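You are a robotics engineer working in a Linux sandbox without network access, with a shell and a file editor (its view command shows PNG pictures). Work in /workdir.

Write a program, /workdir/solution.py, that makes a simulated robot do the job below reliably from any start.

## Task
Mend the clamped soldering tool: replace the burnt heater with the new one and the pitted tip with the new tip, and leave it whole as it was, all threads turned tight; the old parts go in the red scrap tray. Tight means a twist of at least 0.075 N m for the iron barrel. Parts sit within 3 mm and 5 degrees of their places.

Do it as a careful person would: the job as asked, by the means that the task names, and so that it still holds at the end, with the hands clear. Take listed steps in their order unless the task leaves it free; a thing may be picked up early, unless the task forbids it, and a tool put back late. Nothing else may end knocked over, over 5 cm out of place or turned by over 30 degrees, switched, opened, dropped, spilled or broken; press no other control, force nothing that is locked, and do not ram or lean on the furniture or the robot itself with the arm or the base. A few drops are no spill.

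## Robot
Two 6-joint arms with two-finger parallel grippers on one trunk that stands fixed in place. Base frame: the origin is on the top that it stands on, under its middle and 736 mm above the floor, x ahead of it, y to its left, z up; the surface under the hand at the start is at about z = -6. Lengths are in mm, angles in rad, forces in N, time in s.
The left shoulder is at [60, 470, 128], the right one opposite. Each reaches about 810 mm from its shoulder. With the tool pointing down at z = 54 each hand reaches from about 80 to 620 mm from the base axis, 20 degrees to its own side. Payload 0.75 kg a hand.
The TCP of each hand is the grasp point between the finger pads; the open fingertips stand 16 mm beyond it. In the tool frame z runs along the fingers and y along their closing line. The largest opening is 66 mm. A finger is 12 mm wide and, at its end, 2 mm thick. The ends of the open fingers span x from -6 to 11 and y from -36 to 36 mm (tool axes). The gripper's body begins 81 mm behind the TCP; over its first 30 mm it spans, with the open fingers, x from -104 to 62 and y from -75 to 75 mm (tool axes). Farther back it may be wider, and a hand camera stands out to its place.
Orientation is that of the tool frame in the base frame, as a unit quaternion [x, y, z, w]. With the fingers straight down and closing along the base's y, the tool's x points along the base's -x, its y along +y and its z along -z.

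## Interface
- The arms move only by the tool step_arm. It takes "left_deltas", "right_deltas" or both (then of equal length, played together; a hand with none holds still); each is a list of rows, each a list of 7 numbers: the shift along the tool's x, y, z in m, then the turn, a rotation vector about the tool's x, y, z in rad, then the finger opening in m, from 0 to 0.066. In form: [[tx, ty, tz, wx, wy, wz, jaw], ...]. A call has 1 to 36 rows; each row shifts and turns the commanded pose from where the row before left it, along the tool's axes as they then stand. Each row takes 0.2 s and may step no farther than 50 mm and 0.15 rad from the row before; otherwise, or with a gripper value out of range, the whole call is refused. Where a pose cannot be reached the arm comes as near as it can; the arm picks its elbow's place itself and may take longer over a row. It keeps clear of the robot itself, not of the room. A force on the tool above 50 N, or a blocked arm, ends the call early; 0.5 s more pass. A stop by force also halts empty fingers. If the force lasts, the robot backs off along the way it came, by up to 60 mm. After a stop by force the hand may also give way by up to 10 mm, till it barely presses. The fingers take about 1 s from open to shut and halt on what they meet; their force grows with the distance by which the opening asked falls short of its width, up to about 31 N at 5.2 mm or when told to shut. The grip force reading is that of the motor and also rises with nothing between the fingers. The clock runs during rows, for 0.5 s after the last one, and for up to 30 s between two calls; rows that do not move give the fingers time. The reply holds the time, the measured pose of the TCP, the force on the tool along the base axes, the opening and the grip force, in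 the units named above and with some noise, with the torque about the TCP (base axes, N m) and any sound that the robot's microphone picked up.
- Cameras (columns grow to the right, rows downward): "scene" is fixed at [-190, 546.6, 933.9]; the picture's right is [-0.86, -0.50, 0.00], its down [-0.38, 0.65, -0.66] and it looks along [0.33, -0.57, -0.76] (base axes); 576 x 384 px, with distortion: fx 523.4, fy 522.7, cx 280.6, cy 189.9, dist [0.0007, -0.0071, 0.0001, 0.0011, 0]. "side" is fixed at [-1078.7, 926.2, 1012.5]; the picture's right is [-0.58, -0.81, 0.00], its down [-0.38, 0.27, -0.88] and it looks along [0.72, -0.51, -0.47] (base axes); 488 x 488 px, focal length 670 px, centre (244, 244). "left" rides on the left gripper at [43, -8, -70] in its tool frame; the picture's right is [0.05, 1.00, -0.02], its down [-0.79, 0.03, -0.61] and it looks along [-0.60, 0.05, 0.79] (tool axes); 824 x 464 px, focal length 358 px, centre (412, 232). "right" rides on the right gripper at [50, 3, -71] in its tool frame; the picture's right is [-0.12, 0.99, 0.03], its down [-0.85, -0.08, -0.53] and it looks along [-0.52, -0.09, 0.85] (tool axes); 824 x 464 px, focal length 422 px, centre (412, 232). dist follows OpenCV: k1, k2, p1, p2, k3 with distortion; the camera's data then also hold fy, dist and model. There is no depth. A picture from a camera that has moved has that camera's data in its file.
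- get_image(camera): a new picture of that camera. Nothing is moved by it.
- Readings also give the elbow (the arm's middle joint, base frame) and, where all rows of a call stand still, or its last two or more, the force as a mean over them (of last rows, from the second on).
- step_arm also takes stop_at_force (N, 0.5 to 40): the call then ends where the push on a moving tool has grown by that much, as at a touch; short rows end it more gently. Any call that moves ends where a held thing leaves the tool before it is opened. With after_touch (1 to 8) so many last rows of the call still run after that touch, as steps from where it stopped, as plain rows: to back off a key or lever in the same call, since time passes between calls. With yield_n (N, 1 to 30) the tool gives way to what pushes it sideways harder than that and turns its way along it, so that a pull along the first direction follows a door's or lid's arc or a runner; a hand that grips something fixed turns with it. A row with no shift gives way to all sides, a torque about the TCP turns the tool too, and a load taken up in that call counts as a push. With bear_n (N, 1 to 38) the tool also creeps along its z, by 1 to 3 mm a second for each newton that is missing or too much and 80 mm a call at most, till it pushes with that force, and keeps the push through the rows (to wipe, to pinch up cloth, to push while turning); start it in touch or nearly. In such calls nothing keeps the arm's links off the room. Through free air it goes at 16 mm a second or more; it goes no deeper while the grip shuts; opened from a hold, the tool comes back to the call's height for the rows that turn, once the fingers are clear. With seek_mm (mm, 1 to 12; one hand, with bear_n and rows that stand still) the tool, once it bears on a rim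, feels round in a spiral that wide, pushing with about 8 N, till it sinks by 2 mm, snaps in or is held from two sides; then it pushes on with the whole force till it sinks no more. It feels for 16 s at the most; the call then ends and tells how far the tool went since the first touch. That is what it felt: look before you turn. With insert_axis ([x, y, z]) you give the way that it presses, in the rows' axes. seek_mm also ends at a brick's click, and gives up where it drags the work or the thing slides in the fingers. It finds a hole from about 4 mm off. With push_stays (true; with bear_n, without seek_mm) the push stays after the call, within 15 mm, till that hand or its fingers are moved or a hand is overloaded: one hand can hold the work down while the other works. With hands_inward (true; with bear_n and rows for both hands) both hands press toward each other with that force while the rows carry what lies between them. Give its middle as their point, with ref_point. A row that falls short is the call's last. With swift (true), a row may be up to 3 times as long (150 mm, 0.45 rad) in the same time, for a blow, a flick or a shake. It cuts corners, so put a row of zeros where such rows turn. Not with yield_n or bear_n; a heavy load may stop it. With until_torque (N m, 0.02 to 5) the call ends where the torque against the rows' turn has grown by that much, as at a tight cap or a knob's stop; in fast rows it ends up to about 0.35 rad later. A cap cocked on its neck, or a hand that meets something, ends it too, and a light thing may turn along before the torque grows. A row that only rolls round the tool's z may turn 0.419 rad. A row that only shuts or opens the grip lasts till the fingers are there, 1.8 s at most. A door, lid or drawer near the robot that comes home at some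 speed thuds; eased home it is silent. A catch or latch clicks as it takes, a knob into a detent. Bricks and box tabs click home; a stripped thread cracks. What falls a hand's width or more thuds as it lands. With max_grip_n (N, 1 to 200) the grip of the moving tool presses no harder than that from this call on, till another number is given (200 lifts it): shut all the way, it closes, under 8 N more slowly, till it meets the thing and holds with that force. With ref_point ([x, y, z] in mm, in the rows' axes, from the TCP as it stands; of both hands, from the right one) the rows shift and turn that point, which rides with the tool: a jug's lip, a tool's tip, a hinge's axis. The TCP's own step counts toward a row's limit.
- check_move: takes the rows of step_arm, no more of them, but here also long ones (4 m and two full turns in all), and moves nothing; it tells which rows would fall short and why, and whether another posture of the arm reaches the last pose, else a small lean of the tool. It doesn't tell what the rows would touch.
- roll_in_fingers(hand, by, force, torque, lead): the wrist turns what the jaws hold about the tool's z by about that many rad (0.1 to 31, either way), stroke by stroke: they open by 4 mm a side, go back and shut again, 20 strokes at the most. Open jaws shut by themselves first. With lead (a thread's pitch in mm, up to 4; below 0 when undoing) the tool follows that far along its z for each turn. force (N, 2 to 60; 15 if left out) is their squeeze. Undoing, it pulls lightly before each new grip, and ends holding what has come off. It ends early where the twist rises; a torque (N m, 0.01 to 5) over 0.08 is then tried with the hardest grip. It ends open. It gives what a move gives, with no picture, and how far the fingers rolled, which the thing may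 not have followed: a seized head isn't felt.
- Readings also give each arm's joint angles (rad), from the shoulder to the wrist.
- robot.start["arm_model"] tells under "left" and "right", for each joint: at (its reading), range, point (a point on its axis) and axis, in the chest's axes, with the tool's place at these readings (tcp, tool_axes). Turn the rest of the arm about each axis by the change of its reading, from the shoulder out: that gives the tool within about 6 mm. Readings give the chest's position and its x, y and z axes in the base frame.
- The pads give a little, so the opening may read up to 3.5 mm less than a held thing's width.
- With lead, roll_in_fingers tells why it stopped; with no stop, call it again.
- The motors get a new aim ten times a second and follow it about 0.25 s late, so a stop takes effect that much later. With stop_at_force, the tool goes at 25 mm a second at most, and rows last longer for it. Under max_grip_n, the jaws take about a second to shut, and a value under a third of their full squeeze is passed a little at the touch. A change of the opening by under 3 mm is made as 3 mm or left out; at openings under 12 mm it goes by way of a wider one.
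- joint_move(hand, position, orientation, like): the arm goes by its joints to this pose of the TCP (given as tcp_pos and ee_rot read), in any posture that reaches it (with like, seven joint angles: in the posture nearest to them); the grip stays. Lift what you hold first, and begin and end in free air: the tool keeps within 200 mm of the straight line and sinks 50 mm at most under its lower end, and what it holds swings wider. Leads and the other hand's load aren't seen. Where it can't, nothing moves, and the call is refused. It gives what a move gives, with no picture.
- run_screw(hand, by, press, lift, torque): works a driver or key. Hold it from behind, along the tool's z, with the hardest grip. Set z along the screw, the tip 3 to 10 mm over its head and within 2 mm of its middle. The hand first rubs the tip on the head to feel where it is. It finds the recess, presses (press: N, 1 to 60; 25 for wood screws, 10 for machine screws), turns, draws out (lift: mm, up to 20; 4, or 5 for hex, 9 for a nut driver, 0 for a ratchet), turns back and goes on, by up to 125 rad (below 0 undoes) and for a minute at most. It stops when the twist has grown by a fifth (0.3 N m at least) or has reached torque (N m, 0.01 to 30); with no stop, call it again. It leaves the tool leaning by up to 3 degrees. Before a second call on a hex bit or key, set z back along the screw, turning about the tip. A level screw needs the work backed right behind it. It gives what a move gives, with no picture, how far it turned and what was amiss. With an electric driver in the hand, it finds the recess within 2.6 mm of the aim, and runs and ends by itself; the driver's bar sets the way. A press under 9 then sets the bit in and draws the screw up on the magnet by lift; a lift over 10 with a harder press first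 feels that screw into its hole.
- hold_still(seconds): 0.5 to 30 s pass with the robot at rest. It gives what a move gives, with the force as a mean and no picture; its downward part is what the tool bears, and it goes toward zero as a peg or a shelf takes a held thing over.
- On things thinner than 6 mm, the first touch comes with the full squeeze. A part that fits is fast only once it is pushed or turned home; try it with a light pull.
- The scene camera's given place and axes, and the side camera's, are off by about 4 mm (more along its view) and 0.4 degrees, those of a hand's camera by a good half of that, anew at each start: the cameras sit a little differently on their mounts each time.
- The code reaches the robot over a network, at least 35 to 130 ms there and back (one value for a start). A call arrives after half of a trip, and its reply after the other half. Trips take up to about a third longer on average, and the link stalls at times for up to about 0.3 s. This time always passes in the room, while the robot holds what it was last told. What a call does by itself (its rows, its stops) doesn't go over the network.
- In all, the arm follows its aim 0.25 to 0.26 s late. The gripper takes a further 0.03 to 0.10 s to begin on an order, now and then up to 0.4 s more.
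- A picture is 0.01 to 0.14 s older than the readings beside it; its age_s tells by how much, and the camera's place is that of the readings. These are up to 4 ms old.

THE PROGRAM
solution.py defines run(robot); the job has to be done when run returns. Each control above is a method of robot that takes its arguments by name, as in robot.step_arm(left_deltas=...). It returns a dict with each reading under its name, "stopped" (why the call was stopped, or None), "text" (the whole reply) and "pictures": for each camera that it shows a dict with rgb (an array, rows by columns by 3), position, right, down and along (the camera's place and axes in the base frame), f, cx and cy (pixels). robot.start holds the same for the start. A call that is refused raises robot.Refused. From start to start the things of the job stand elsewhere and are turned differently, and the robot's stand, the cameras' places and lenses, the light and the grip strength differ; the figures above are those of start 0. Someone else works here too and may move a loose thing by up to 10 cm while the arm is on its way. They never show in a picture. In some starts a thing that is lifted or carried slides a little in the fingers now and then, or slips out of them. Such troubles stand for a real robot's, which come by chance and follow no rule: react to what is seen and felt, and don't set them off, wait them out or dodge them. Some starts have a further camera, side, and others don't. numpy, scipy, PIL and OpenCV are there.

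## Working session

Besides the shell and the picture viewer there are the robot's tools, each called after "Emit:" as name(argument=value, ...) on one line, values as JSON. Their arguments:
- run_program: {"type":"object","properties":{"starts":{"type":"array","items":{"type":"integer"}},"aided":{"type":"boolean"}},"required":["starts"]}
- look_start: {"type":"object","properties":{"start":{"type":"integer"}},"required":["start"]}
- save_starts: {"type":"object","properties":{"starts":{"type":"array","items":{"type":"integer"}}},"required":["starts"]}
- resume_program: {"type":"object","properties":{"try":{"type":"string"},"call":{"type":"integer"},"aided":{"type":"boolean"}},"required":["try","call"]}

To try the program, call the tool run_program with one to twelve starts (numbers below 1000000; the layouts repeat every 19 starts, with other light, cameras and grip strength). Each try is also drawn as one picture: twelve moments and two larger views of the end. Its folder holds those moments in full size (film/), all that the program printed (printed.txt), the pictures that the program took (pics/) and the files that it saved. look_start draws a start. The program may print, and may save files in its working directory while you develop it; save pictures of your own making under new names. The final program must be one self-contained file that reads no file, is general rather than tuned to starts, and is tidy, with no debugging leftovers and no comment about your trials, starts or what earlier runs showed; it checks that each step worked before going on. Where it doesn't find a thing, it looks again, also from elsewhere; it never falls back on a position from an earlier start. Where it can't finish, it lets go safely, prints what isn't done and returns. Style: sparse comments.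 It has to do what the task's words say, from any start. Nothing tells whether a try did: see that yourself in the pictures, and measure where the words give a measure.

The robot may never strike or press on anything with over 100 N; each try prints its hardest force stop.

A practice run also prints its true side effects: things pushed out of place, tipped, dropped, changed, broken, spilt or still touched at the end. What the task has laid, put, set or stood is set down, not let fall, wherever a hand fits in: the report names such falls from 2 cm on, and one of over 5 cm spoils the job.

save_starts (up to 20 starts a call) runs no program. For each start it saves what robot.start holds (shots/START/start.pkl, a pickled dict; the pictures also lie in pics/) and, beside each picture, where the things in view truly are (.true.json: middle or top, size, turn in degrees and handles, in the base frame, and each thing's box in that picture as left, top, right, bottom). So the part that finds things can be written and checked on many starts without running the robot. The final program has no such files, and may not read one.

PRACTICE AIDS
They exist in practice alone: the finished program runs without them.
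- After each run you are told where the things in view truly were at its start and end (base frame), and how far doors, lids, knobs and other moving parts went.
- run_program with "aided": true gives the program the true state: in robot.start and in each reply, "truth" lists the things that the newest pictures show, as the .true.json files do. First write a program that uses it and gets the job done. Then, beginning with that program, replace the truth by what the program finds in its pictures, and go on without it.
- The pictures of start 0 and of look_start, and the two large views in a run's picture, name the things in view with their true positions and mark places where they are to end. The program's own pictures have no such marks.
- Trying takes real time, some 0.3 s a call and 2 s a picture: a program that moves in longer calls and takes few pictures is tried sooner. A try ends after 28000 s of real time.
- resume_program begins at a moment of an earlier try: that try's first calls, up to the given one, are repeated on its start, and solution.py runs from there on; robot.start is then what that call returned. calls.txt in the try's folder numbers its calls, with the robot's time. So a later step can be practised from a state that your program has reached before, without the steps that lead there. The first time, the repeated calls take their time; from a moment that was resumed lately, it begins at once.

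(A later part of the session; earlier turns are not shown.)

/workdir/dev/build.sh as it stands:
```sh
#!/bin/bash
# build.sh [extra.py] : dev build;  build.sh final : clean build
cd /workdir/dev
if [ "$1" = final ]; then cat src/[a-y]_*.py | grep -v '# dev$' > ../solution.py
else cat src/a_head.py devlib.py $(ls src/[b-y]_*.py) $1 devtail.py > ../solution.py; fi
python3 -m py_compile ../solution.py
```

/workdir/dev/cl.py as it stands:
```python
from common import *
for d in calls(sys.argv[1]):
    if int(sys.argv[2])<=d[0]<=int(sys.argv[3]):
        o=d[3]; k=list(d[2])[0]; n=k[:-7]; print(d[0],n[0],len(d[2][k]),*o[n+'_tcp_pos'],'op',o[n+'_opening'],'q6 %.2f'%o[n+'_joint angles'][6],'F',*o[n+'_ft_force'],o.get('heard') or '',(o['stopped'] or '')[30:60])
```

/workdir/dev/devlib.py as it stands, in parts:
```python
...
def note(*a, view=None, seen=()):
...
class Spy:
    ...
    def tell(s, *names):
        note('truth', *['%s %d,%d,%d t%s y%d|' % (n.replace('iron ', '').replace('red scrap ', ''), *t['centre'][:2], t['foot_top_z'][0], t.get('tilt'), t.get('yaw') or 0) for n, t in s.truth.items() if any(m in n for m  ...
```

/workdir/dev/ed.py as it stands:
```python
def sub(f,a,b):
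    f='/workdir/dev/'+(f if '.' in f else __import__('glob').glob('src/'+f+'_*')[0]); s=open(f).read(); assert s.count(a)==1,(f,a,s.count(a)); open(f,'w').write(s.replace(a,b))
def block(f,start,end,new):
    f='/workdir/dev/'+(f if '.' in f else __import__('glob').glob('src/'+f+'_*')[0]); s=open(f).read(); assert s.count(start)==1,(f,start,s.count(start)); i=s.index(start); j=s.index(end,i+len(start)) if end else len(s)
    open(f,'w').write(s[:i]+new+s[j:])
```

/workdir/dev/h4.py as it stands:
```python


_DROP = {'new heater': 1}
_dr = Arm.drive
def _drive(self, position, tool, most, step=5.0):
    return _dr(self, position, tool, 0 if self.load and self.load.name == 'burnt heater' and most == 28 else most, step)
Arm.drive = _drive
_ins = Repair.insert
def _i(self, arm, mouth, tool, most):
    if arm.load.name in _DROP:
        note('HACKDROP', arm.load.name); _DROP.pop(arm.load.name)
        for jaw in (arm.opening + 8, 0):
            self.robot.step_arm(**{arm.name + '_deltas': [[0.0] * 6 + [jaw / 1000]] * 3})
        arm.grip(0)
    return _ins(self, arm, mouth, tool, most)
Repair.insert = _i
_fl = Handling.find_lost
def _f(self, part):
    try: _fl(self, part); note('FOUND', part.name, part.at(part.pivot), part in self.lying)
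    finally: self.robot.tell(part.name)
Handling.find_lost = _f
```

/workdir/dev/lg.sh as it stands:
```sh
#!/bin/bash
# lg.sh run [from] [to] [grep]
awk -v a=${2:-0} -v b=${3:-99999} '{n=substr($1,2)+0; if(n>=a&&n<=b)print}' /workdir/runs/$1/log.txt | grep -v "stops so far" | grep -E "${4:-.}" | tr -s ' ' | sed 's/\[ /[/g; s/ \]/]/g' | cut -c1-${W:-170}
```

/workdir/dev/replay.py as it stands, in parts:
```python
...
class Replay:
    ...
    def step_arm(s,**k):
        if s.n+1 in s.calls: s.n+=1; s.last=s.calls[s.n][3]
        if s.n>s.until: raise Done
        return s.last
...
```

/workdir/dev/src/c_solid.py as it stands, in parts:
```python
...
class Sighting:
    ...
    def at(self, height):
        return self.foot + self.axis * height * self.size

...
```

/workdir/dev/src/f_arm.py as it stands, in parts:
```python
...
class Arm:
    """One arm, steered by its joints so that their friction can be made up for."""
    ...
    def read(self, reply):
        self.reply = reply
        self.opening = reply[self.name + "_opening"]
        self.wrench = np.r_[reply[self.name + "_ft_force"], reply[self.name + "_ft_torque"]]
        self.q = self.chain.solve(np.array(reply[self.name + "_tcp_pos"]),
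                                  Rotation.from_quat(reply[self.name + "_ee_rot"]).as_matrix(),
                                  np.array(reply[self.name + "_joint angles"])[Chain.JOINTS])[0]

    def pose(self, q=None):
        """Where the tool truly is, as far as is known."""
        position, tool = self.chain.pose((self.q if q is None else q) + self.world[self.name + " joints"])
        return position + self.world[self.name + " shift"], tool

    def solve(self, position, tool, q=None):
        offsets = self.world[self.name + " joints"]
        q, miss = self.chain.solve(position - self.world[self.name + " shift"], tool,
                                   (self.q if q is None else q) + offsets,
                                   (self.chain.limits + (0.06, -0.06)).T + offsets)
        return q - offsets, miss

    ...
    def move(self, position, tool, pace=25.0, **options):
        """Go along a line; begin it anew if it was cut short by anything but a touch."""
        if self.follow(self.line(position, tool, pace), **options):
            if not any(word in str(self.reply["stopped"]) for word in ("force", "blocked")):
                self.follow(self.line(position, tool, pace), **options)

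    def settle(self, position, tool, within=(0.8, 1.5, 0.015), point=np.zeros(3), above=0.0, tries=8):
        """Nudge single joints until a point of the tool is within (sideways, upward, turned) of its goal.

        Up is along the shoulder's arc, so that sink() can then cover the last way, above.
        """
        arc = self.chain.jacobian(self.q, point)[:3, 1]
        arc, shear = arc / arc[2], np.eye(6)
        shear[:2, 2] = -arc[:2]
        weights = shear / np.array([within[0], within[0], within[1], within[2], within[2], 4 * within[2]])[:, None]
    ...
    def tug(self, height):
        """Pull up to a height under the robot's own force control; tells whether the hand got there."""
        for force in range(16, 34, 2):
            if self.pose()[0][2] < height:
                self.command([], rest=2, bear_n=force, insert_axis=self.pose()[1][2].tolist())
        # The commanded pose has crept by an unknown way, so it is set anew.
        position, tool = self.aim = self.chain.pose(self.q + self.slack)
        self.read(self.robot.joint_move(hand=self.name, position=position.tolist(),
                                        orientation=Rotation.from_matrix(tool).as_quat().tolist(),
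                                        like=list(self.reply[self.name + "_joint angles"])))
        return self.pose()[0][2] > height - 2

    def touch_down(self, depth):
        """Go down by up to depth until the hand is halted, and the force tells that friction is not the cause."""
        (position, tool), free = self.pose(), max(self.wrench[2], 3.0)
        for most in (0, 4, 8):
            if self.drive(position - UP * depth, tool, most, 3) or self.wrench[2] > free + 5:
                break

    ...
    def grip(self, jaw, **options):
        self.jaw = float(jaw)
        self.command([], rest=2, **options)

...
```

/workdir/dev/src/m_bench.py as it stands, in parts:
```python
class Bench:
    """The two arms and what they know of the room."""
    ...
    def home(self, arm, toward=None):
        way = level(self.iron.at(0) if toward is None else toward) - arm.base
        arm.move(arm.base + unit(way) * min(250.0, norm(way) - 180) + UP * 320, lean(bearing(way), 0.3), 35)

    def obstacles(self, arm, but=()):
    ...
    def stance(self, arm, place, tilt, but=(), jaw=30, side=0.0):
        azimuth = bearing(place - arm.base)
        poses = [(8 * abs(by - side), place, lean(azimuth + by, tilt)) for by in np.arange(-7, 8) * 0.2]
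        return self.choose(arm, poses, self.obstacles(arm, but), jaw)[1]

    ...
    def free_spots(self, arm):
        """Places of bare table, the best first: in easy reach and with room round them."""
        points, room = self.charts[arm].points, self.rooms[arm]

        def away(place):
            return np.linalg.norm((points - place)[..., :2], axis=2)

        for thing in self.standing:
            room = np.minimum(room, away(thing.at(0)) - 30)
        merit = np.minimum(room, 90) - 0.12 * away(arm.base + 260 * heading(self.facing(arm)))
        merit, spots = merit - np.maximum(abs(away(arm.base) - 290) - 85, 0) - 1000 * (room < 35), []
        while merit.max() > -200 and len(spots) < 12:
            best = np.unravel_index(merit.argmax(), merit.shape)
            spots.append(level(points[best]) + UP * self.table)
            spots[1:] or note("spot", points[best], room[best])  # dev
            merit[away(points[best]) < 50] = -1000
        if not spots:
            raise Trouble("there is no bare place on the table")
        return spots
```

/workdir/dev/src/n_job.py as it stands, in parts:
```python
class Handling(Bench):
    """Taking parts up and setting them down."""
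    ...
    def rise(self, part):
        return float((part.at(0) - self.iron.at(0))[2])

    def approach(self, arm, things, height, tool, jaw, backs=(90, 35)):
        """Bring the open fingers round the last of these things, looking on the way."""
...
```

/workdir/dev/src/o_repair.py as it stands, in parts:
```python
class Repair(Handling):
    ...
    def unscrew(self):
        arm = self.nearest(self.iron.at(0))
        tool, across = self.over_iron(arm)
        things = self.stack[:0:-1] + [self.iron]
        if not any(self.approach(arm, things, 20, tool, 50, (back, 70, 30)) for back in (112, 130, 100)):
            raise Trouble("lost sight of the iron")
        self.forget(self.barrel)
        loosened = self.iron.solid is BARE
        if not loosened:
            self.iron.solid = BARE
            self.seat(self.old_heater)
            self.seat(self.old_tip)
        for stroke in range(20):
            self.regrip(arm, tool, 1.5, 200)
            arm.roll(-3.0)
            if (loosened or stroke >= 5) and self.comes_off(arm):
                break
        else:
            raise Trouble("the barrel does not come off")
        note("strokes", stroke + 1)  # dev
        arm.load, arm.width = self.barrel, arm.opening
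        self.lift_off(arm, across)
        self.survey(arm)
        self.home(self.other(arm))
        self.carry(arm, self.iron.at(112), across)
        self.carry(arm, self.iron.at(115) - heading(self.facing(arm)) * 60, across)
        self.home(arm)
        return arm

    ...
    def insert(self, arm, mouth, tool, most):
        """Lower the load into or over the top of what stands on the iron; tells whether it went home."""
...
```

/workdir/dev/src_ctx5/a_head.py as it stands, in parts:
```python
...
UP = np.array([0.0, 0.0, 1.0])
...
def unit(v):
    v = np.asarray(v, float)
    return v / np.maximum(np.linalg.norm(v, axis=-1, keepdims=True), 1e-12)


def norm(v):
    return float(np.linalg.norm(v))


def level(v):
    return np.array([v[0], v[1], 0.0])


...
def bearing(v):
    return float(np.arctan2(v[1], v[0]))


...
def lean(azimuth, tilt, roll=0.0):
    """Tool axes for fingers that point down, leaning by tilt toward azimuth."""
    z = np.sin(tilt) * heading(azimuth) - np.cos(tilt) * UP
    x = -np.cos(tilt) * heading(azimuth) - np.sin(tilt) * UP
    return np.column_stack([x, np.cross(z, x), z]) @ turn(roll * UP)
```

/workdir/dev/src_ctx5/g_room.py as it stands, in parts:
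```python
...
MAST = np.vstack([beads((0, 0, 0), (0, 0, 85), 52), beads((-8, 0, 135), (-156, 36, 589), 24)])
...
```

Emit:
run_program(starts=[97,98,104], aided=true)

```text
start 97: the program ran to its end; ended at 492 s after 330 calls; force stops 0; side effects: none; picture: runs/039_start97/film.png
truly, at the start (base frame, mm): new tip middle [-5.0, 243.0, 45.0], turned 52.0 degrees; new heater middle [-3.0, 288.0, 47.0], turned -114.0 degrees; iron barrel middle [58.0, 51.0, 189.0], turned -91.0 degrees; red scrap tray top [7.0, -169.0, 3.0], turned -91.0 degrees; soldering iron leaflet middle [338.0, 260.0, 123.0], turned -68.0 degrees; loose mains plug middle [253.0, -387.0, 7.0], turned -89.0 degrees
truly, at the end (base frame, mm): new tip middle [-1.0, 245.0, 45.0], turned 51.0 degrees; new heater middle [143.0, 31.0, 4.0], turned 14.0 degrees; iron barrel middle [115.0, 211.0, 39.0], turned -98.0 degrees; burnt heater middle [13.0, -156.0, 8.0], turned -145.0 degrees; pitted tip middle [-10.0, -183.0, 6.0], turned -134.0 degrees; red scrap tray top [7.0, -168.0, 3.0], turned -91.0 degrees; spares block middle [-19.0, 267.0, 16.0], turned -115.0 degrees; red scrap tray middle [7.0, -168.0, 9.0], turned -91.0 degrees; unplugged cord middle [155.0, -156.0, 4.0]; soldering iron leaflet middle [338.0, 260.0, 123.0], turned -68.0 degrees; loose mains plug middle [253.0, -387.0, 7.0], turned -89.0 degrees
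Not done: fitting the new heater, fitting the new tip, screwing on the barrel (the new heater could not be picked up).

start 98: the program ran to its end; ended at 449 s after 305 calls; force stops 0; side effects: none; picture: runs/039_start98/film.png
truly, at the start (base frame, mm): new tip middle [56.0, 148.0, 38.0], turned 4.0 degrees; new heater middle [80.0, 191.0, 41.0], turned -116.0 degrees; iron barrel middle [155.0, 111.0, 176.0], turned -85.0 degrees; red scrap tray top [124.0, -112.0, -1.0], turned -85.0 degrees; soldering iron leaflet middle [375.0, 273.0, 134.0], turned -98.0 degrees; loose mains plug middle [428.0, -255.0, 3.0], turned -54.0 degrees
truly, at the end (base frame, mm): new tip middle [55.0, 147.0, 38.0], turned 5.0 degrees; new heater middle [96.0, 121.0, 1.0], turned -51.0 degrees; iron barrel middle [186.0, 277.0, 32.0], turned 158.0 degrees; burnt heater middle [137.0, -102.0, 3.0], turned 29.0 degrees; pitted tip middle [112.0, -106.0, 2.0], turned 169.0 degrees; red scrap tray top [124.0, -110.0, -1.0], turned -85.0 degrees; spares block middle [59.0, 168.0, 11.0], turned -116.0 degrees; red scrap tray middle [124.0, -110.0, 5.0], turned -85.0 degrees; soldering iron leaflet middle [375.0, 273.0, 134.0], turned -98.0 degrees; unplugged cord middle [265.0, -82.0, 0.0]
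Not done: fitting the new heater, fitting the new tip, screwing on the barrel (the new heater could not be picked up).

start 104: the program ran to its end; ended at 474 s after 309 calls; force stops 0; side effects: none; picture: runs/039_start104/film.png
truly, at the start (base frame, mm): new tip middle [4.0, 135.0, 34.0], turned 149.0 degrees; new heater middle [13.0, 173.0, 36.0], turned -103.0 degrees; iron barrel middle [121.0, 41.0, 166.0], turned -94.0 degrees; red scrap tray top [56.0, -175.0, -3.0], turned -94.0 degrees; soldering iron leaflet middle [380.0, 206.0, 125.0], turned -101.0 degrees; unplugged cord middle [192.0, -170.0, -3.0]; red scrap tray middle [56.0, -175.0, 4.0], turned -94.0 degrees; spares block middle [-1.0, 148.0, 8.0], turned -103.0 degrees; loose mains plug middle [306.0, -386.0, 0.0], turned -51.0 degrees
truly, at the end (base frame, mm): new tip middle [4.0, 135.0, 34.0], turned 149.0 degrees; new heater middle [163.0, 73.0, 4.0], turned -108.0 degrees; iron barrel middle [145.0, 208.0, 29.0], turned -46.0 degrees; burnt heater middle [70.0, -169.0, 1.0], turned 154.0 degrees; pitted tip middle [40.0, -163.0, 0.0], turned 156.0 degrees; red scrap tray top [56.0, -174.0, -3.0], turned -94.0 degrees; red scrap tray middle [56.0, -174.0, 4.0], turned -94.0 degrees; spares block middle [-1.0, 147.0, 8.0], turned -103.0 degrees; unplugged cord middle [192.0, -170.0, -3.0]; soldering iron leaflet middle [380.0, 206.0, 125.0], turned -101.0 degrees; loose mains plug middle [306.0, -386.0, 0.0], turned -51.0 degrees
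Not done: fitting the new heater, fitting the new tip, screwing on the barrel (the new heater could not be picked up).
```

```bash
cd /workdir/dev && for s in 97 98 104; do W=140 ./lg.sh 039_start$s 0 9999 "pop|seize burnt|HACK|FOUND|pick |offset|>>"; W=130 ./lg.sh 039_start$s 0 9999 "sight|HACK" | grep -B2 HACK | grep iron;  done
```

```text
#122 171s offset [1.75 -0.96 18.25] [-0.06 -0.51] [3, 2] 
#131 180s offset [0.39 0.86 20.] [-0.31 -1.01] [2, 2] 
#140 190s offset [-1.77 0.21 29.7] [0.23 -0.25] [3, 2] 
#144 194s offset [0.86 -0.09 30.41] [0.03 -0.16] [3, 2] 
#149 199s offset [-1.6 0.42 44.53] [-0.16 -0.2] [3, 2] 
#153 205s offset [-0.56 -0.1 44.64] [-0.33 -0.01] [3, 3] 
#160 214s offset [0.6 -1.08 71.] [-0.19 0.06] [4, 3] 
#165 220s offset [-0.47 -0.44 107.88] [-0.1 0.14] [4, 4] 
#242 341s seize burnt heater 2.8 
#247 346s >> step_arm None ['heard: pop'] 
#306 443s offset [36.34 20.09 23.79] [-1.05 -0.31] [2, 2] 
#306 443s HACKDROP new heater 
#307 446s >> step_arm None ['heard: thud'] 
#322 466s FOUND new heater [141.7 33.83 6.56] True 
#322 466s pick left (3.141592653589793, -0.6) 94.048 
#306 443s sight left iron 0.89 83 [0.7 3.63 1.6] [-0.01 0.06] [2.26 1.56 3.05] 1.002 [v139]
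#107 147s offset [-0.33 -0.47 16.46] [-0.09 -0.19] [2, 2] 
#114 154s offset [-0.44 0.36 16.76] [-0.12 -0.38] [2, 2] 
#120 159s offset [-0.44 -0.47 27.87] [0.21 -0.54] [3, 2] 
#125 164s offset [0.35 -0.06 27.84] [0.21 -0.61] [3, 2] 
#129 168s offset [-0.97 -0.55 38.88] [-0.05 -0.69] [3, 2] 
#134 174s offset [-0.18 0.26 42.95] [-0.13 -0.09] [3, 3] 
#138 178s offset [-0.05 0.08 69.91] [0.15 0.17] [4, 3] 
#143 183s offset [-1.56 -0.35 104.24] [0.26 0.09] [4, 4] 
#215 296s seize burnt heater 2.5 
#220 301s >> step_arm None ['heard: pop'] 
#278 390s offset [-1.15 41.26 22.46] [-0.42 -0.73] [2, 2] 
#278 390s HACKDROP new heater 
#279 393s >> step_arm None ['heard: thud'] 
#297 422s FOUND new heater [84.56 107.34 -8.33] True 
#297 422s pick left (3.141592653589793, 0.3) 93.392 
#278 390s sight left iron 0.66 171 [0.1 -0.03 0.66] [-0.02 0.12] [3.98 1.47 2.47] 0.956 [v138]
#111 160s offset [-0.57 -0.79 16.02] [-0.02 0.26] [2, 2] 
#115 164s offset [-0.34 -0.5 15.91] [0.12 0.27] [2, 2] 
#119 168s offset [-0.55 -0.15 28.91] [0.32 -0.04] [3, 2] 
#122 168s offset [-0.59 -0.14 28.99] [0.4 -0.07] [3, 2] 
#126 177s offset [-1.03 0.31 40.41] [0.12 0.05] [3, 2] 
#134 185s offset [-0.32 -0.57 40.33] [0.25 0.26] [3, 3] 
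#142 195s offset [0.31 -0.29 65.12] [0.01 0.17] [4, 3] 
#147 201s offset [-0.86 -0.33 99.17] [-0.15 0.04] [4, 4] 
#218 319s seize burnt heater 2.5 
#223 324s >> step_arm None ['heard: pop'] 
#282 415s offset [-0.88 40.67 20.81] [1.32 -1.37] [2, 2] 
#282 415s HACKDROP new heater 
#283 419s >> step_arm None ['heard: thud'] 
#301 448s FOUND new heater [166.28 72.92 3.01] True 
#301 448s pick left (0, -0.6) 147.795 
#282 415s sight left iron 0.74 162 [-0.99 0.88 1.23] [-0.09 0.] [3.59 2.16 2.84] 0.908 [v142]
```

View /workdir/runs/039_start97/film.png

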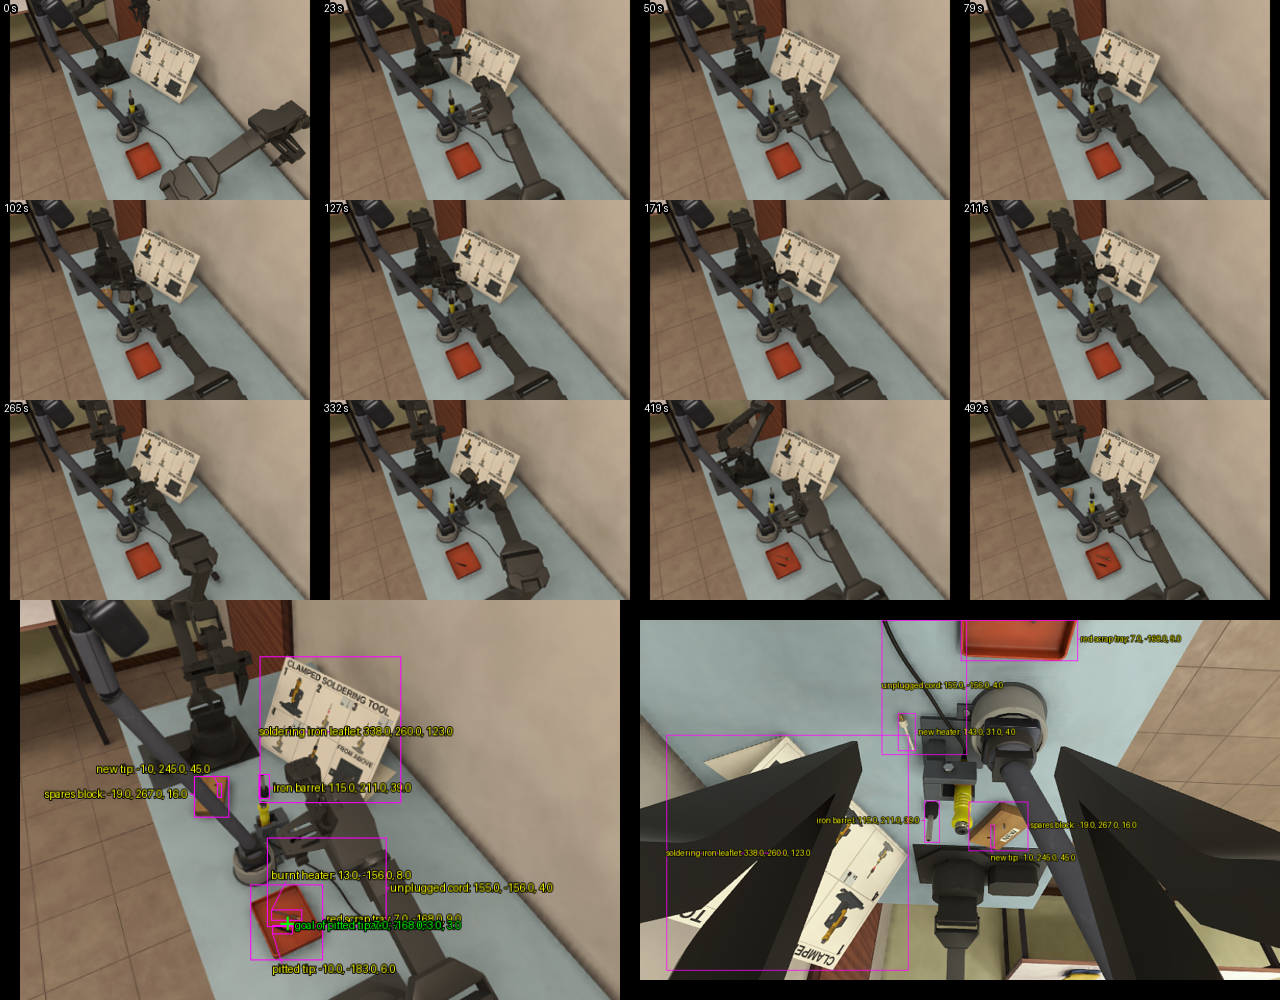

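```bash
cd /workdir/dev && python3 - <<'E'
s=open('h4.py').read()
a=s.index('_ins = '); b=s.index('_fl = ')
open('h5.py','w').write(s[:a]+'''_of = Repair.offer
def _o(self, arm, mouth, most):
    if arm.load.name in _DROP:
        note('HACKDROP', arm.load.name); _DROP.pop(arm.load.name)
        spot = self.free_spots(arm)[0]; tool = self.stance(arm, spot + UP * 30, -0.25)
        arm.move(spot + UP * 150, tool); arm.move(spot + UP * 45, tool)
        for jaw in (arm.opening + 8, 0):
            self.robot.step_arm(**{arm.name + '_deltas': [[0.0] * 6 + [jaw / 1000]] * 3})
        arm.grip(0)
    return _of(self, arm, mouth, most)
Repair.offer = _o
'''+s[b:])
E
./build.sh h5.py && echo ok
```

```text
ok
```

Emit:
run_program(starts=[97,90], aided=true)

```text
start 97: the program ran to its end; ended at 1085 s after 1097 calls; force stops 0; side effects: none; picture: runs/040_start97/film.png
truly, at the start (base frame, mm): new tip middle [-5.0, 243.0, 45.0], turned 52.0 degrees; new heater middle [-3.0, 288.0, 47.0], turned -114.0 degrees; iron barrel middle [58.0, 51.0, 189.0], turned -91.0 degrees; red scrap tray top [7.0, -169.0, 3.0], turned -91.0 degrees; soldering iron leaflet middle [338.0, 260.0, 123.0], turned -68.0 degrees; loose mains plug middle [253.0, -387.0, 7.0], turned -89.0 degrees
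truly, at the end (base frame, mm): new tip middle [-5.0, 243.0, 45.0], turned 52.0 degrees; new heater middle [-107.0, 80.0, 4.0], turned 152.0 degrees; iron barrel middle [122.0, 215.0, 39.0], turned -91.0 degrees; burnt heater middle [12.0, -156.0, 8.0], turned -164.0 degrees; pitted tip middle [-4.0, -177.0, 6.0], turned -137.0 degrees; red scrap tray top [7.0, -169.0, 3.0], turned -91.0 degrees; spares block middle [-23.0, 264.0, 16.0], turned -114.0 degrees; red scrap tray middle [7.0, -169.0, 9.0], turned -91.0 degrees; unplugged cord middle [155.0, -156.0, 4.0]; loose mains plug middle [253.0, -387.0, 7.0], turned -89.0 degrees
Not done: fitting the new heater, fitting the new tip, screwing on the barrel (the new heater does not go in).

start 90: the program ran to its end; ended at 844 s after 571 calls; force stops 0; side effects: none; picture: runs/040_start90/film.png
truly, at the start (base frame, mm): new heater middle [72.0, 163.0, 40.0], turned -124.0 degrees; iron barrel middle [99.0, -68.0, 166.0], turned -94.0 degrees; red scrap tray top [35.0, -284.0, 1.0], turned -93.0 degrees; loose mains plug middle [349.0, -441.0, 5.0], turned -61.0 degrees; unplugged cord middle [197.0, -265.0, 2.0]; red scrap tray middle [35.0, -284.0, 8.0], turned -93.0 degrees
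truly, at the end (base frame, mm): new tip middle [99.0, -68.0, 194.0], turned 75.0 degrees; iron barrel middle [99.0, -68.0, 166.0], turned -113.0 degrees; burnt heater middle [50.0, -276.0, 5.0], turned 15.0 degrees; pitted tip middle [30.0, -286.0, 4.0], turned -173.0 degrees; red scrap tray top [35.0, -284.0, 1.0], turned -93.0 degrees; red scrap tray middle [35.0, -284.0, 8.0], turned -93.0 degrees; spares block middle [51.0, 146.0, 12.0], turned -125.0 degrees; unplugged cord middle [197.0, -265.0, 2.0]
The iron is mended.
```

```bash
cd /workdir/dev && W=120 ./lg.sh 040_start97 280 9999 "seize|HACK|FOUND|pick |offset|>>|swung|TROUBLE|spot" | head -40;  W=120 ./lg.sh 040_start97 1000 9999 "spot|TROUBLE"; W=120 ./lg.sh 040_start90 260 9999 "HACK|FOUND|pick "
```

```text
#281 413s HACKDROP new heater 
#281 413s spot [-96. 128.1 8.48] 81.544 
#291 429s >> step_arm None ["left hand out of reach, approached as far as the arm can: row 3 (row 3: the arm would meet 
#292 430s >> step_arm None ["left hand out of reach, approached as far as the arm can: row 1 (row 1: the arm would meet 
#300 441s FOUND new heater [-101.1 106.13 0.08] True 
#300 441s pick left (0, -0.6) 20.732 
#301 460s >> step_arm None ["left hand out of reach, approached as far as the arm can: row 8 (row 8: the arm would meet 
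#302 461s >> step_arm None ["left hand out of reach, approached as far as the arm can: row 1 (row 1: the arm would meet 
#303 462s >> step_arm None ["left hand out of reach, approached as far as the arm can: row 1 (row 1: the arm would meet 
#304 463s >> step_arm None ["left hand out of reach, approached as far as the arm can: row 1 (row 1: the arm would meet 
#306 464s >> step_arm None ["left hand out of reach, approached as far as the arm can: row 1 (row 1: the arm would meet 
#307 465s >> step_arm None ["left hand out of reach, approached as far as the arm can: row 1 (row 1: the arm would meet 
#309 466s >> step_arm None ["left hand out of reach, approached as far as the arm can: row 1 (row 1: the arm would meet 
#310 467s >> step_arm None ["left hand out of reach, approached as far as the arm can: row 1 (row 1: the arm would meet 
#312 468s >> step_arm None ["left hand out of reach, approached as far as the arm can: row 1 (row 1: the arm would meet 
#313 469s >> step_arm None ["left hand out of reach, approached as far as the arm can: row 1 (row 1: the arm would meet 
#314 470s >> step_arm None ["left hand out of reach, approached as far as the arm can: row 1 (row 1: the arm would meet 
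#315 471s >> step_arm None ["left hand out of reach, approached as far as the arm can: row 1 (row 1: the arm would meet 
#322 479s >> step_arm None ["left hand out of reach, approached as far as the arm can: row 1 (row 1: the arm would meet 
#323 480s seize new heater 0.0 
#326 483s >> step_arm None ["left hand out of reach, approached as far as the arm can: row 1 (row 1: the arm would meet 
#327 484s >> step_arm None ["left hand out of reach, approached as far as the arm can: row 1 (row 1: the arm would meet 
#329 486s >> step_arm None ["left hand out of reach, approached as far as the arm can: row 1 (row 1: the arm would meet 
#330 487s >> step_arm None ["left hand out of reach, approached as far as the arm can: row 1 (row 1: the arm would meet 
#346 506s seize new heater 2.8 
#347 510s >> step_arm None ["left hand out of reach, approached as far as the arm can: row 13 (row 13: the arm would mee
#348 511s >> step_arm None ["left hand out of reach, approached as far as the arm can: row 1 (row 1: the arm would meet 
#350 512s >> step_arm None ["left hand out of reach, approached as far as the arm can: row 1 (row 1: the arm would meet 
#351 513s >> step_arm None ["left hand out of reach, approached as far as the arm can: row 1 (row 1: the arm would meet 
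#355 517s >> step_arm None ["left hand out of reach, approached as far as the arm can: row 1 (row 1: the arm would meet 
#356 518s >> step_arm None ["left hand out of reach, approached as far as the arm can: row 1 (row 1: the arm would meet 
#359 518s offset [-135.67 94.89 -29.24] [-24.65 -51.61] [1, 1] 
#360 521s >> step_arm None ["left hand out of reach, approached as far as the arm can: row 1 (row 1: the arm would meet 
#361 521s >> step_arm None ["left hand out of reach, approached as far as the arm can: row 1 (row 1: the arm would meet 
#364 521s offset [-135.7 94.81 -28.97] [-24.66 -51.6] [1, 1] 
#365 524s >> step_arm None ["left hand out of reach, approached as far as the arm can: row 1 (row 1: the arm would meet 
#366 525s >> step_arm None ["left hand out of reach, approached as far as the arm can: row 1 (row 1: the arm would meet 
#367 526s >> step_arm None ["left hand out of reach, approached as far as the arm can: row 1 (row 1: the arm would meet 
#368 526s >> step_arm None ["left hand out of reach, approached as far as the arm can: row 1 (row 1: the arm would meet 
#369 527s >> step_arm None ["left hand out of reach, approached as far as the arm can: row 1 (row 1: the arm would meet 
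#1079 1066s TROUBLE the new heater does not go in 
#289 437s HACKDROP new heater 
#307 467s FOUND new heater [186.49 249.08 -6.87] True 
#307 467s pick left (0, -0.6) 0.005 
```

```bash
cd /workdir/dev && grep -h -m1 " spot " ../runs/02[5-8]_*/log.txt ../runs/03[3-5]_*/log.txt | tr -d '[]' | awk '{printf "%d,%d,r%d ", $4,$5,$7}'; echo; grep -c "meet the robot" ../runs/028_*/log.txt ../runs/03[3-5]_*/log.txt | grep -v ":0"; python3 - <<'E'
from ed import *
block('f','''        # The commanded pose has crept''','''    def touch_down''','''        self.go_by_joints(self.q)  # The commanded pose has crept by an unknown way; this sets it anew.
        return self.pose()[0][2] > height - 2

''')
sub('f','''    def settle(self,''','''    def go_by_joints(self, q):
        position, tool = self.chain.pose(q + self.slack)
        self.read(self.robot.joint_move(hand=self.name, position=position.tolist(), like=np.insert(q, 2, 0).tolist(),
                                        orientation=Rotation.from_matrix(tool).as_quat().tolist()))
        self.aim = position, tool

    def settle(self,''')
sub('m','''        arm.move(arm.base + unit(way) * min(250.0, norm(way) - 180) + UP * 320, lean(bearing(way), 0.3), 35)
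''','''        position, tool = arm.base + unit(way) * min(250.0, norm(way) - 180) + UP * 320, lean(bearing(way), 0.3)
        arm.move(position, tool, 35)
        if "out of reach" in arm.reply["text"] and norm(arm.pose()[0] - position) > 60:
            arm.go_by_joints(arm.solve(position, tool)[0])
''')
sub('m','''            room = np.minimum(room, away(thing.at(0)) - 30)
''','''            room = np.minimum(room, away(thing.at(0)) - 30)
        for ball in MAST:
            room = np.minimum(room, away(ball[:3]) - 120)
''')
E
./build.sh h5.py && echo ok
```

```text
0,0,r0 0,0,r0 0,0,r0 0,0,r0 0,0,r0 0,0,r0 108,227,r89 285,-230,r90 183,280,r80 105,227,r91 140,224,r89 108,215,r91 291,-187,r89 93,-229,r89 254,-166,r90 288,-239,r89 300,-224,r89 252,-221,r90 198,238,r90 185,224,r89 111,212,r89 183,281,r79 263,-377,r90 -18,194,r77 -47,-140,r80 282,-248,r89 108,227,r90 141,218,r90 111,215,r91 291,-190,r89 96,-230,r89 260,-211,r90 269,-346,r89 108,212,r89 282,-254,r89 105,221,r90 141,224,r90 260,-211,r90 104,227,r90 141,227,r89 276,-233,r90 309,-211,r90 252,-221,r90 197,242,r90 186,218,r90 321,-209,r90 267,-347,r89 111,209,r91 180,281,r80 279,-371,r89 
../runs/028_start73/log.txt:2
../runs/028_start75/log.txt:5
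../runs/033_start78/log.txt:1
../runs/035_start94/log.txt:4
ok
```

Emit:
run_program(starts=[97,96], aided=true)

```text
start 97: the program ran to its end; ended at 267 s after 169 calls; force stops 0; side effects: none; picture: runs/041_start97/film.png
truly, at the start (base frame, mm): new tip middle [-5.0, 243.0, 45.0], turned 52.0 degrees; new heater middle [-3.0, 288.0, 47.0], turned -114.0 degrees; iron barrel middle [58.0, 51.0, 189.0], turned -91.0 degrees; red scrap tray top [7.0, -169.0, 3.0], turned -91.0 degrees; soldering iron leaflet middle [338.0, 260.0, 123.0], turned -68.0 degrees; loose mains plug middle [253.0, -387.0, 7.0], turned -89.0 degrees
truly, at the end (base frame, mm): new tip middle [-5.0, 243.0, 45.0], turned 52.0 degrees; new heater middle [-3.0, 288.0, 47.0], turned -114.0 degrees; iron barrel middle [58.0, 51.0, 193.0], turned -50.0 degrees; pitted tip middle [58.0, 51.0, 220.0], turned -97.0 degrees; red scrap tray top [7.0, -169.0, 3.0], turned -91.0 degrees; spares block middle [-23.0, 264.0, 16.0], turned -114.0 degrees; red scrap tray middle [7.0, -169.0, 9.0], turned -91.0 degrees; unplugged cord middle [155.0, -156.0, 4.0]; soldering iron leaflet middle [338.0, 260.0, 123.0], turned -68.0 degrees; loose mains plug middle [253.0, -387.0, 7.0], turned -89.0 degrees
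Not done: taking off the barrel, scrapping the pitted tip, scrapping the burnt heater, fitting the new heater, fitting the new tip, screwing on the barrel (lost sight of the iron).

start 96: the program ran to its end; ended at 792 s after 581 calls; force stops 0; side effects: none; picture: runs/041_start96/film.png
truly, at the start (base frame, mm): new tip middle [131.0, 229.0, 40.0], turned -114.0 degrees; new heater middle [98.0, 268.0, 43.0], turned -56.0 degrees; iron barrel middle [124.0, -12.0, 185.0], turned -88.0 degrees; red scrap tray top [84.0, -233.0, -1.0], turned -88.0 degrees; soldering iron leaflet middle [378.0, 88.0, 122.0], turned -75.0 degrees; unplugged cord middle [272.0, -185.0, 0.0]; spares block middle [107.0, 238.0, 12.0], turned -56.0 degrees; red scrap tray middle [84.0, -233.0, 6.0], turned -88.0 degrees
truly, at the end (base frame, mm): new tip middle [125.0, -11.0, 216.0], turned -76.0 degrees; new heater middle [124.0, -11.0, 183.0], turned 171.0 degrees; iron barrel middle [124.0, -12.0, 185.0], turned -136.0 degrees; burnt heater middle [93.0, -220.0, 4.0], turned 160.0 degrees; pitted tip middle [73.0, -228.0, 2.0], turned -10.0 degrees; red scrap tray top [84.0, -233.0, -1.0], turned -88.0 degrees; spares block middle [108.0, 238.0, 12.0], turned -57.0 degrees; red scrap tray middle [84.0, -233.0, 6.0], turned -88.0 degrees; unplugged cord middle [272.0, -185.0, 0.0]; soldering iron leaflet middle [378.0, 88.0, 122.0], turned -75.0 degrees
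The iron is mended.
```

```bash
cd /workdir/dev && W=150 ./lg.sh 041_start97 0 9999 "loose|strokes|offset|>>|swung|TROUBLE|SLIP|FOUND|tipped|truth"; W=120 ./lg.sh 041_start96 260 9999 "HACK|FOUND|pick "
```

```text
#115 160s loose 11.101 [2, 2] -5.0 
#115 160s strokes 7 
#120 169s offset [0.96 -2.05 20.08] [-0.02 0.23] [3, 2] 
#125 175s offset [-0.26 -0.06 18.78] [-0.08 -0.31] [2, 2] 
#128 181s swung 0.573 [0.01 0. -1.] [v42]
#130 181s offset [0.82 -0.25 5.86] [-0.69 0.36] [2, 2] 
#131 209s SLIPPED 
#153 242s FOUND barrel [53.65 48.11 192.96] False 
#153 242s truth barrel 58,51,154 t0 y-50| 
#161 252s TROUBLE lost sight of the iron 
#287 408s HACKDROP new heater 
#305 436s FOUND new heater [-39.74 204.38 -5.14] True 
#305 436s pick left (0, -0.6) 0.017 
```

```bash
cd /workdir/dev && python3 cl.py 041_start97 110 136; W=130 ./lg.sh 041_start97 126 161 "sight|settle|surprise|find" | sed 's/ 1\.0[0-9]* \[v/ [v/' | uniq -w 34
```

```text
110 l 2 57.9 42.2 171.5 op 24.5 q6 -0.52 F 0.0 1.4 -0.2  
111 l 8 59.6 44.0 171.6 op 24.1 q6 2.46 F 0.0 -0.4 7.3  
112 l 3 59.3 44.1 174.9 op 24.1 q6 2.46 F 0.6 0.0 -4.9  
113 l 3 60.0 43.9 178.2 op 24.1 q6 2.46 F -0.5 -0.5 -5.0  
116 l 3 59.5 43.8 186.8 op 24.1 q6 2.46 F -0.2 -2.7 -4.3  
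117 l 13 60.4 41.5 186.3 op 24.1 q6 1.26 F -0.2 5.7 -1.3  
121 l 2 59.3 42.1 184.8 op 24.1 q6 1.28 F 0.1 -4.1 2.3  
122 l 2 58.9 43.1 184.7 op 24.1 q6 1.28 F 0.2 -1.6 0.4  
126 l 2 58.9 43.6 185.2 op 24.1 q6 1.26 F 0.3 -0.5 -0.4  
127 l 3 58.5 43.2 198.8 op 21.0 q6 1.27 F 0.6 1.2 -4.4  
131 l 2 58.0 44.1 223.7 op 9.4 q6 1.27 F 0.9 5.3 -4.9  
132 l 2 58.2 43.9 224.7 op 9.4 q6 1.27 F 0.8 4.6 -5.3  
133 l 3 57.7 43.5 223.1 op 9.4 q6 1.27 F -0.1 -10.7 4.0  
134 l 3 57.6 43.5 222.1 op 9.4 q6 1.27 F -0.6 -9.3 3.4  
135 l 3 57.4 43.6 219.2 op 9.4 q6 1.27 F 0.1 -2.7 2.6  
136 l 3 57.2 44.0 215.8 op 9.4 q6 1.27 F 1.1 -11.3 3.4  
#126 180s settle left 1 [0.11 0.03 -0.98 -0.43 -0.01 0.57] 
#128 181s sight left barrel 0.33 195 [-0.8 0.45 -1.27] [-0.28 0.46] [0.22 0.52 0.66] [v41]
#128 181s sight left barrel 0.75 285 [0.41 -0.08 -1.45] [-1.86 0.73] [1.99 2. 2.1] [v43]
#129 181s sight right barrel 0.54 211 [0.85 1.82 -3.18] [-0.29 0.12] [1.16 1.6 1.76] [v44]
#129 181s sight right iron 0.69 167 [0.08 -2.54 1.38] [-0.05 -0.55] [0.36 0.54 1.46] [v45]
#129 181s sight right barrel 0.54 211 [0.83 1.81 -3.24] [-0.28 0.14] [1.13 1.59 1.73] [v46]
#130 181s sight left barrel 0.63 291 [0.08 -0.29 -1.01] [-0.67 0.17] [0.12 0.23 0.78] [v47]
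#130 181s sight left iron 0.83 85 [0.21 0.3 -3.38] [-1.02 0.08] [1.1 0.69 0.82] [v48]
#130 181s sight left pitted tip 0.75 20 [0.65 0.03 0.57] [-0.02 0.] [1.93 1.61 1.47] [v49]
#151 238s sight left iron 0.67 142 [3.01 3.09 0.9] [0. 0.43] [3.71 8.24 4.61] [v51]
#151 238s sight left burnt heater 0.41 149 [2.66 -2.62 8.41] [-0.42 -1.43] [1.05 1.34 2.86] [v52]
#151 238s sight left pitted tip 0.57 69 [-1.61 -1.24 0.33] [2.36 -0.05] [2.07 1.37 3.31] [v53]
#151 238s sight left burnt heater 0.41 149 [2.66 -2.62 8.41] [-0.42 -1.43] [1.05 1.34 2.86] [v54]
#151 238s sight left pitted tip 0.57 69 [-1.61 -1.24 0.33] [2.36 -0.05] [2.07 1.37 3.31] [v55]
#151 238s surprise 22.038 
#152 238s sight left barrel 0.79 312 [-0.23 -0.31 4.77] [-0.19 0.83] [1.21 7.8 2.95] [v56]
#155 244s sight right barrel 0.67 298 [0.55 -1.14 0.17] [-0.23 -0.15] [2.81 5.11 3.08] [v57]
#155 244s sight right iron 0.76 152 [-0.35 -1.69 0.89] [-0.1 -0.4] [0.43 0.99 2.37] [v58]
#155 244s sight right pitted tip 0.69 19 [-0.43 0.13 0.01] [-0.1 -0.] [1.94 0.85 2.77] [v59]
#157 248s sight left barrel 0.81 174 [-1.68 -1.49 -0.26] [-0.54 0.18] [4.05 3.83 4.33] [v61]
#157 248s sight left pitted tip 0.61 21 [-0.35 0.66 -0.3] [-0.54 -0.88] [2.01 2.02 2.93] [v62]
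#159 250s sight left barrel 0.78 183 [-0.26 0.17 1.12] [-0.28 -0.11] [1.07 1.65 2.82] [v64]
#159 250s sight left pitted tip 0.45 33 [0.54 1.26 0.46] [-2.61 -2.12] [2.01 1.97 2.73] [v65]
#161 252s sight left barrel 0.82 250 [-0.42 -0.25 0.54] [-0.6 0.15] [1.2 1.75 2.59] [v67]
#161 252s sight left pitted tip 0.7 22 [-0.27 -0.48 0.14] [-0.88 0.42] [0.37 1. 2.01] [v68]
#161 252s TROUBLE lost sight of the iron 
```

```bash
cd /workdir/dev && python3 - <<'E'
from ed import *
sub('o','''        things = self.stack[:0:-1] + [self.iron]
        if not any(self.approach(arm, things, 20,''','''        if not any(self.approach(arm, self.stack, 20,''')
E
cat > h6.py <<'E'


_AT = [('barrel', 1, 25), ('pitted tip', 1, 12), ('new heater', -1, 9), ('new tip', -1, 16), ('barrel', -1, 35)]
_JOB = []
_ts = Bench.take_stock
def _t(self): _JOB.append(self); _ts(self)
Bench.take_stock = _t
_st = Arm.step
def _s(self, rows, **o):
    r = _st(self, rows, **o)
    if _AT and self.load and self.load.name == _AT[0][0]:
        j, (_, way, h) = _JOB[0], _AT[0]
        if norm(level(self.load.at(20) - j.iron.at(0))) < 8 and way * (j.rise(self.load) - h) > 0:
            note('HACKDROP', _AT.pop(0), j.rise(self.load))
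            self.robot.step_arm(**{self.name + '_deltas': [[0.0] * 6 + [(self.opening + 8) / 1000]] * 3})
            self.width = 99
            _st(self, [[0.0] * 7] * 3)
    return r
Arm.step = _s
_fl = Handling.find_lost
def _f(self, part):
    try: _fl(self, part); note('FOUND', part.name, part.at(part.pivot), part in self.lying, part in self.stack, self.rise(part))
    finally: self.robot.tell(part.name)
Handling.find_lost = _f
E
./build.sh h6.py && echo ok
```

```text
ok
```

Emit:
run_program(starts=[97,91], aided=true)

```text
start 97: the program ran to its end; ended at 603 s after 375 calls; force stops 0; side effects: none; picture: runs/042_start97/film.png
truly, at the start (base frame, mm): new tip middle [-5.0, 243.0, 45.0], turned 52.0 degrees; new heater middle [-3.0, 288.0, 47.0], turned -114.0 degrees; iron barrel middle [58.0, 51.0, 189.0], turned -91.0 degrees; red scrap tray top [7.0, -169.0, 3.0], turned -91.0 degrees; soldering iron leaflet middle [338.0, 260.0, 123.0], turned -68.0 degrees; loose mains plug middle [253.0, -387.0, 7.0], turned -89.0 degrees
truly, at the end (base frame, mm): new tip middle [-5.0, 243.0, 45.0], turned 52.0 degrees; new heater middle [-3.0, 288.0, 47.0], turned -114.0 degrees; iron barrel middle [174.0, -4.0, 9.0], turned 33.0 degrees; burnt heater middle [208.0, -25.0, 8.0], turned 56.0 degrees; pitted tip middle [151.0, 10.0, 5.0], turned 61.0 degrees; red scrap tray top [7.0, -169.0, 3.0], turned -91.0 degrees; red scrap tray middle [7.0, -169.0, 9.0], turned -91.0 degrees; spares block middle [-23.0, 264.0, 16.0], turned -114.0 degrees; unplugged cord middle [155.0, -156.0, 4.0]; soldering iron leaflet middle [338.0, 260.0, 123.0], turned -68.0 degrees; loose mains plug middle [253.0, -387.0, 7.0], turned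 -89.0 degrees
Not done: taking off the barrel, scrapping the pitted tip, scrapping the burnt heater, fitting the new heater, fitting the new tip, screwing on the barrel (the barrel does not come off).

start 91: the program ran to its end; ended at 517 s after 218 calls; force stops 0; side effects: none; picture: runs/042_start91/film.png
truly, at the start (base frame, mm): new tip middle [136.0, 103.0, 39.0], turned -79.0 degrees; new heater middle [114.0, 157.0, 41.0], turned -80.0 degrees; iron barrel middle [134.0, -7.0, 165.0], turned -85.0 degrees; red scrap tray top [103.0, -231.0, 3.0], turned -85.0 degrees; unplugged cord middle [232.0, -207.0, 4.0]; soldering iron leaflet middle [332.0, 199.0, 142.0], turned -87.0 degrees; red scrap tray middle [103.0, -231.0, 10.0], turned -85.0 degrees; loose mains plug middle [382.0, -392.0, 7.0], turned -59.0 degrees
truly, at the end (base frame, mm): new tip middle [136.0, 103.0, 39.0], turned -79.0 degrees; new heater middle [114.0, 157.0, 41.0], turned -80.0 degrees; iron barrel middle [134.0, -8.0, 170.0], turned -123.0 degrees; pitted tip middle [134.0, -8.0, 192.0], turned -126.0 degrees; red scrap tray top [103.0, -231.0, 3.0], turned -85.0 degrees; red scrap tray middle [103.0, -231.0, 10.0], turned -85.0 degrees; soldering iron leaflet middle [332.0, 199.0, 142.0], turned -87.0 degrees; spares block middle [111.0, 130.0, 14.0], turned -80.0 degrees; unplugged cord middle [232.0, -207.0, 4.0]
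Not done: taking off the barrel, scrapping the pitted tip, scrapping the burnt heater, fitting the new heater, fitting the new tip, screwing on the barrel (the barrel has slipped and is not to be seen).
```

```bash
cd /workdir/dev && for s in 97 91; do W=130 ./lg.sh 042_start$s 0 9999 "loose|strokes|>>|swung|TROUBLE|SLIP|FOUND|tipped|truth|HACK" | head -16; done; W=130 ./lg.sh 042_start91 0 9999 "sight|SLIP|surpr" | sed -n '/SLIP/,$p' | sed 's/ [01]\.[0-9]* \[v/ [v/' | head -12
```

```text
#109 152s loose 12.162 [2, 2] -1.9 
#109 152s strokes 7 
#127 178s HACKDROP ('barrel', 1, 25) 29.369 
#129 181s SLIPPED 
#140 201s FOUND barrel [54.6 47.99 192.53] False True 4.815 
#140 201s truth barrel 58,51,154 t0 y-39| 
#162 231s >> step_arm None ['heard: pop'] 
#163 232s >> step_arm None ['heard: thud, thud'] 
#171 240s loose 1.849 [1, 2] -4.8 
#182 258s loose 3.866 [1, 2] -5.2 
#192 275s loose 2.55 [1, 2] -4.1 
#203 292s loose 1.85 [1, 2] -5.1 
#214 310s loose 3.176 [1, 2] -4.6 
#225 327s loose 3.216 [1, 2] -2.4 
#235 343s loose 9.324 [1, 1] -4.1 
#245 360s loose 1.824 [1, 2] -4.1 
#109 152s loose 13.037 [2, 2] -3.8 
#109 152s strokes 7 
#124 174s HACKDROP ('barrel', 1, 25) 28.973 
#126 177s SLIPPED 
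#210 490s truth barrel 134,-8,135 t0 y-123| 
#210 490s TROUBLE the barrel has slipped and is not to be seen 
#126 177s SLIPPED 
#135 193s sight right iron 0.72 175 [-0.74 0.12 0.09] [0.08 0.18] [4.96 8.42 4.61] [v43]
#135 193s sight right burnt heater 0.26 142 [2.67 -0.47 10.5] [-3.52 -0.75] [0.94 1.06 3.36] [v44]
#135 193s sight right pitted tip 0.55 81 [0.33 4.25 0.96] [-2.9 -0.01] [2.05 1.16 3.74] [v45]
#135 193s sight right burnt heater 0.26 142 [2.67 -0.47 10.5] [-3.52 -0.75] [0.94 1.06 3.36] [v46]
#135 193s sight right pitted tip 0.55 81 [0.33 4.25 0.96] [-2.9 -0.01] [2.05 1.16 3.74] [v47]
#136 193s sight right barrel 0.56 298 [-1.05 0.41 4.5] [-0.87 -0.2] [1.36 8.64 2.67] [v48]
```

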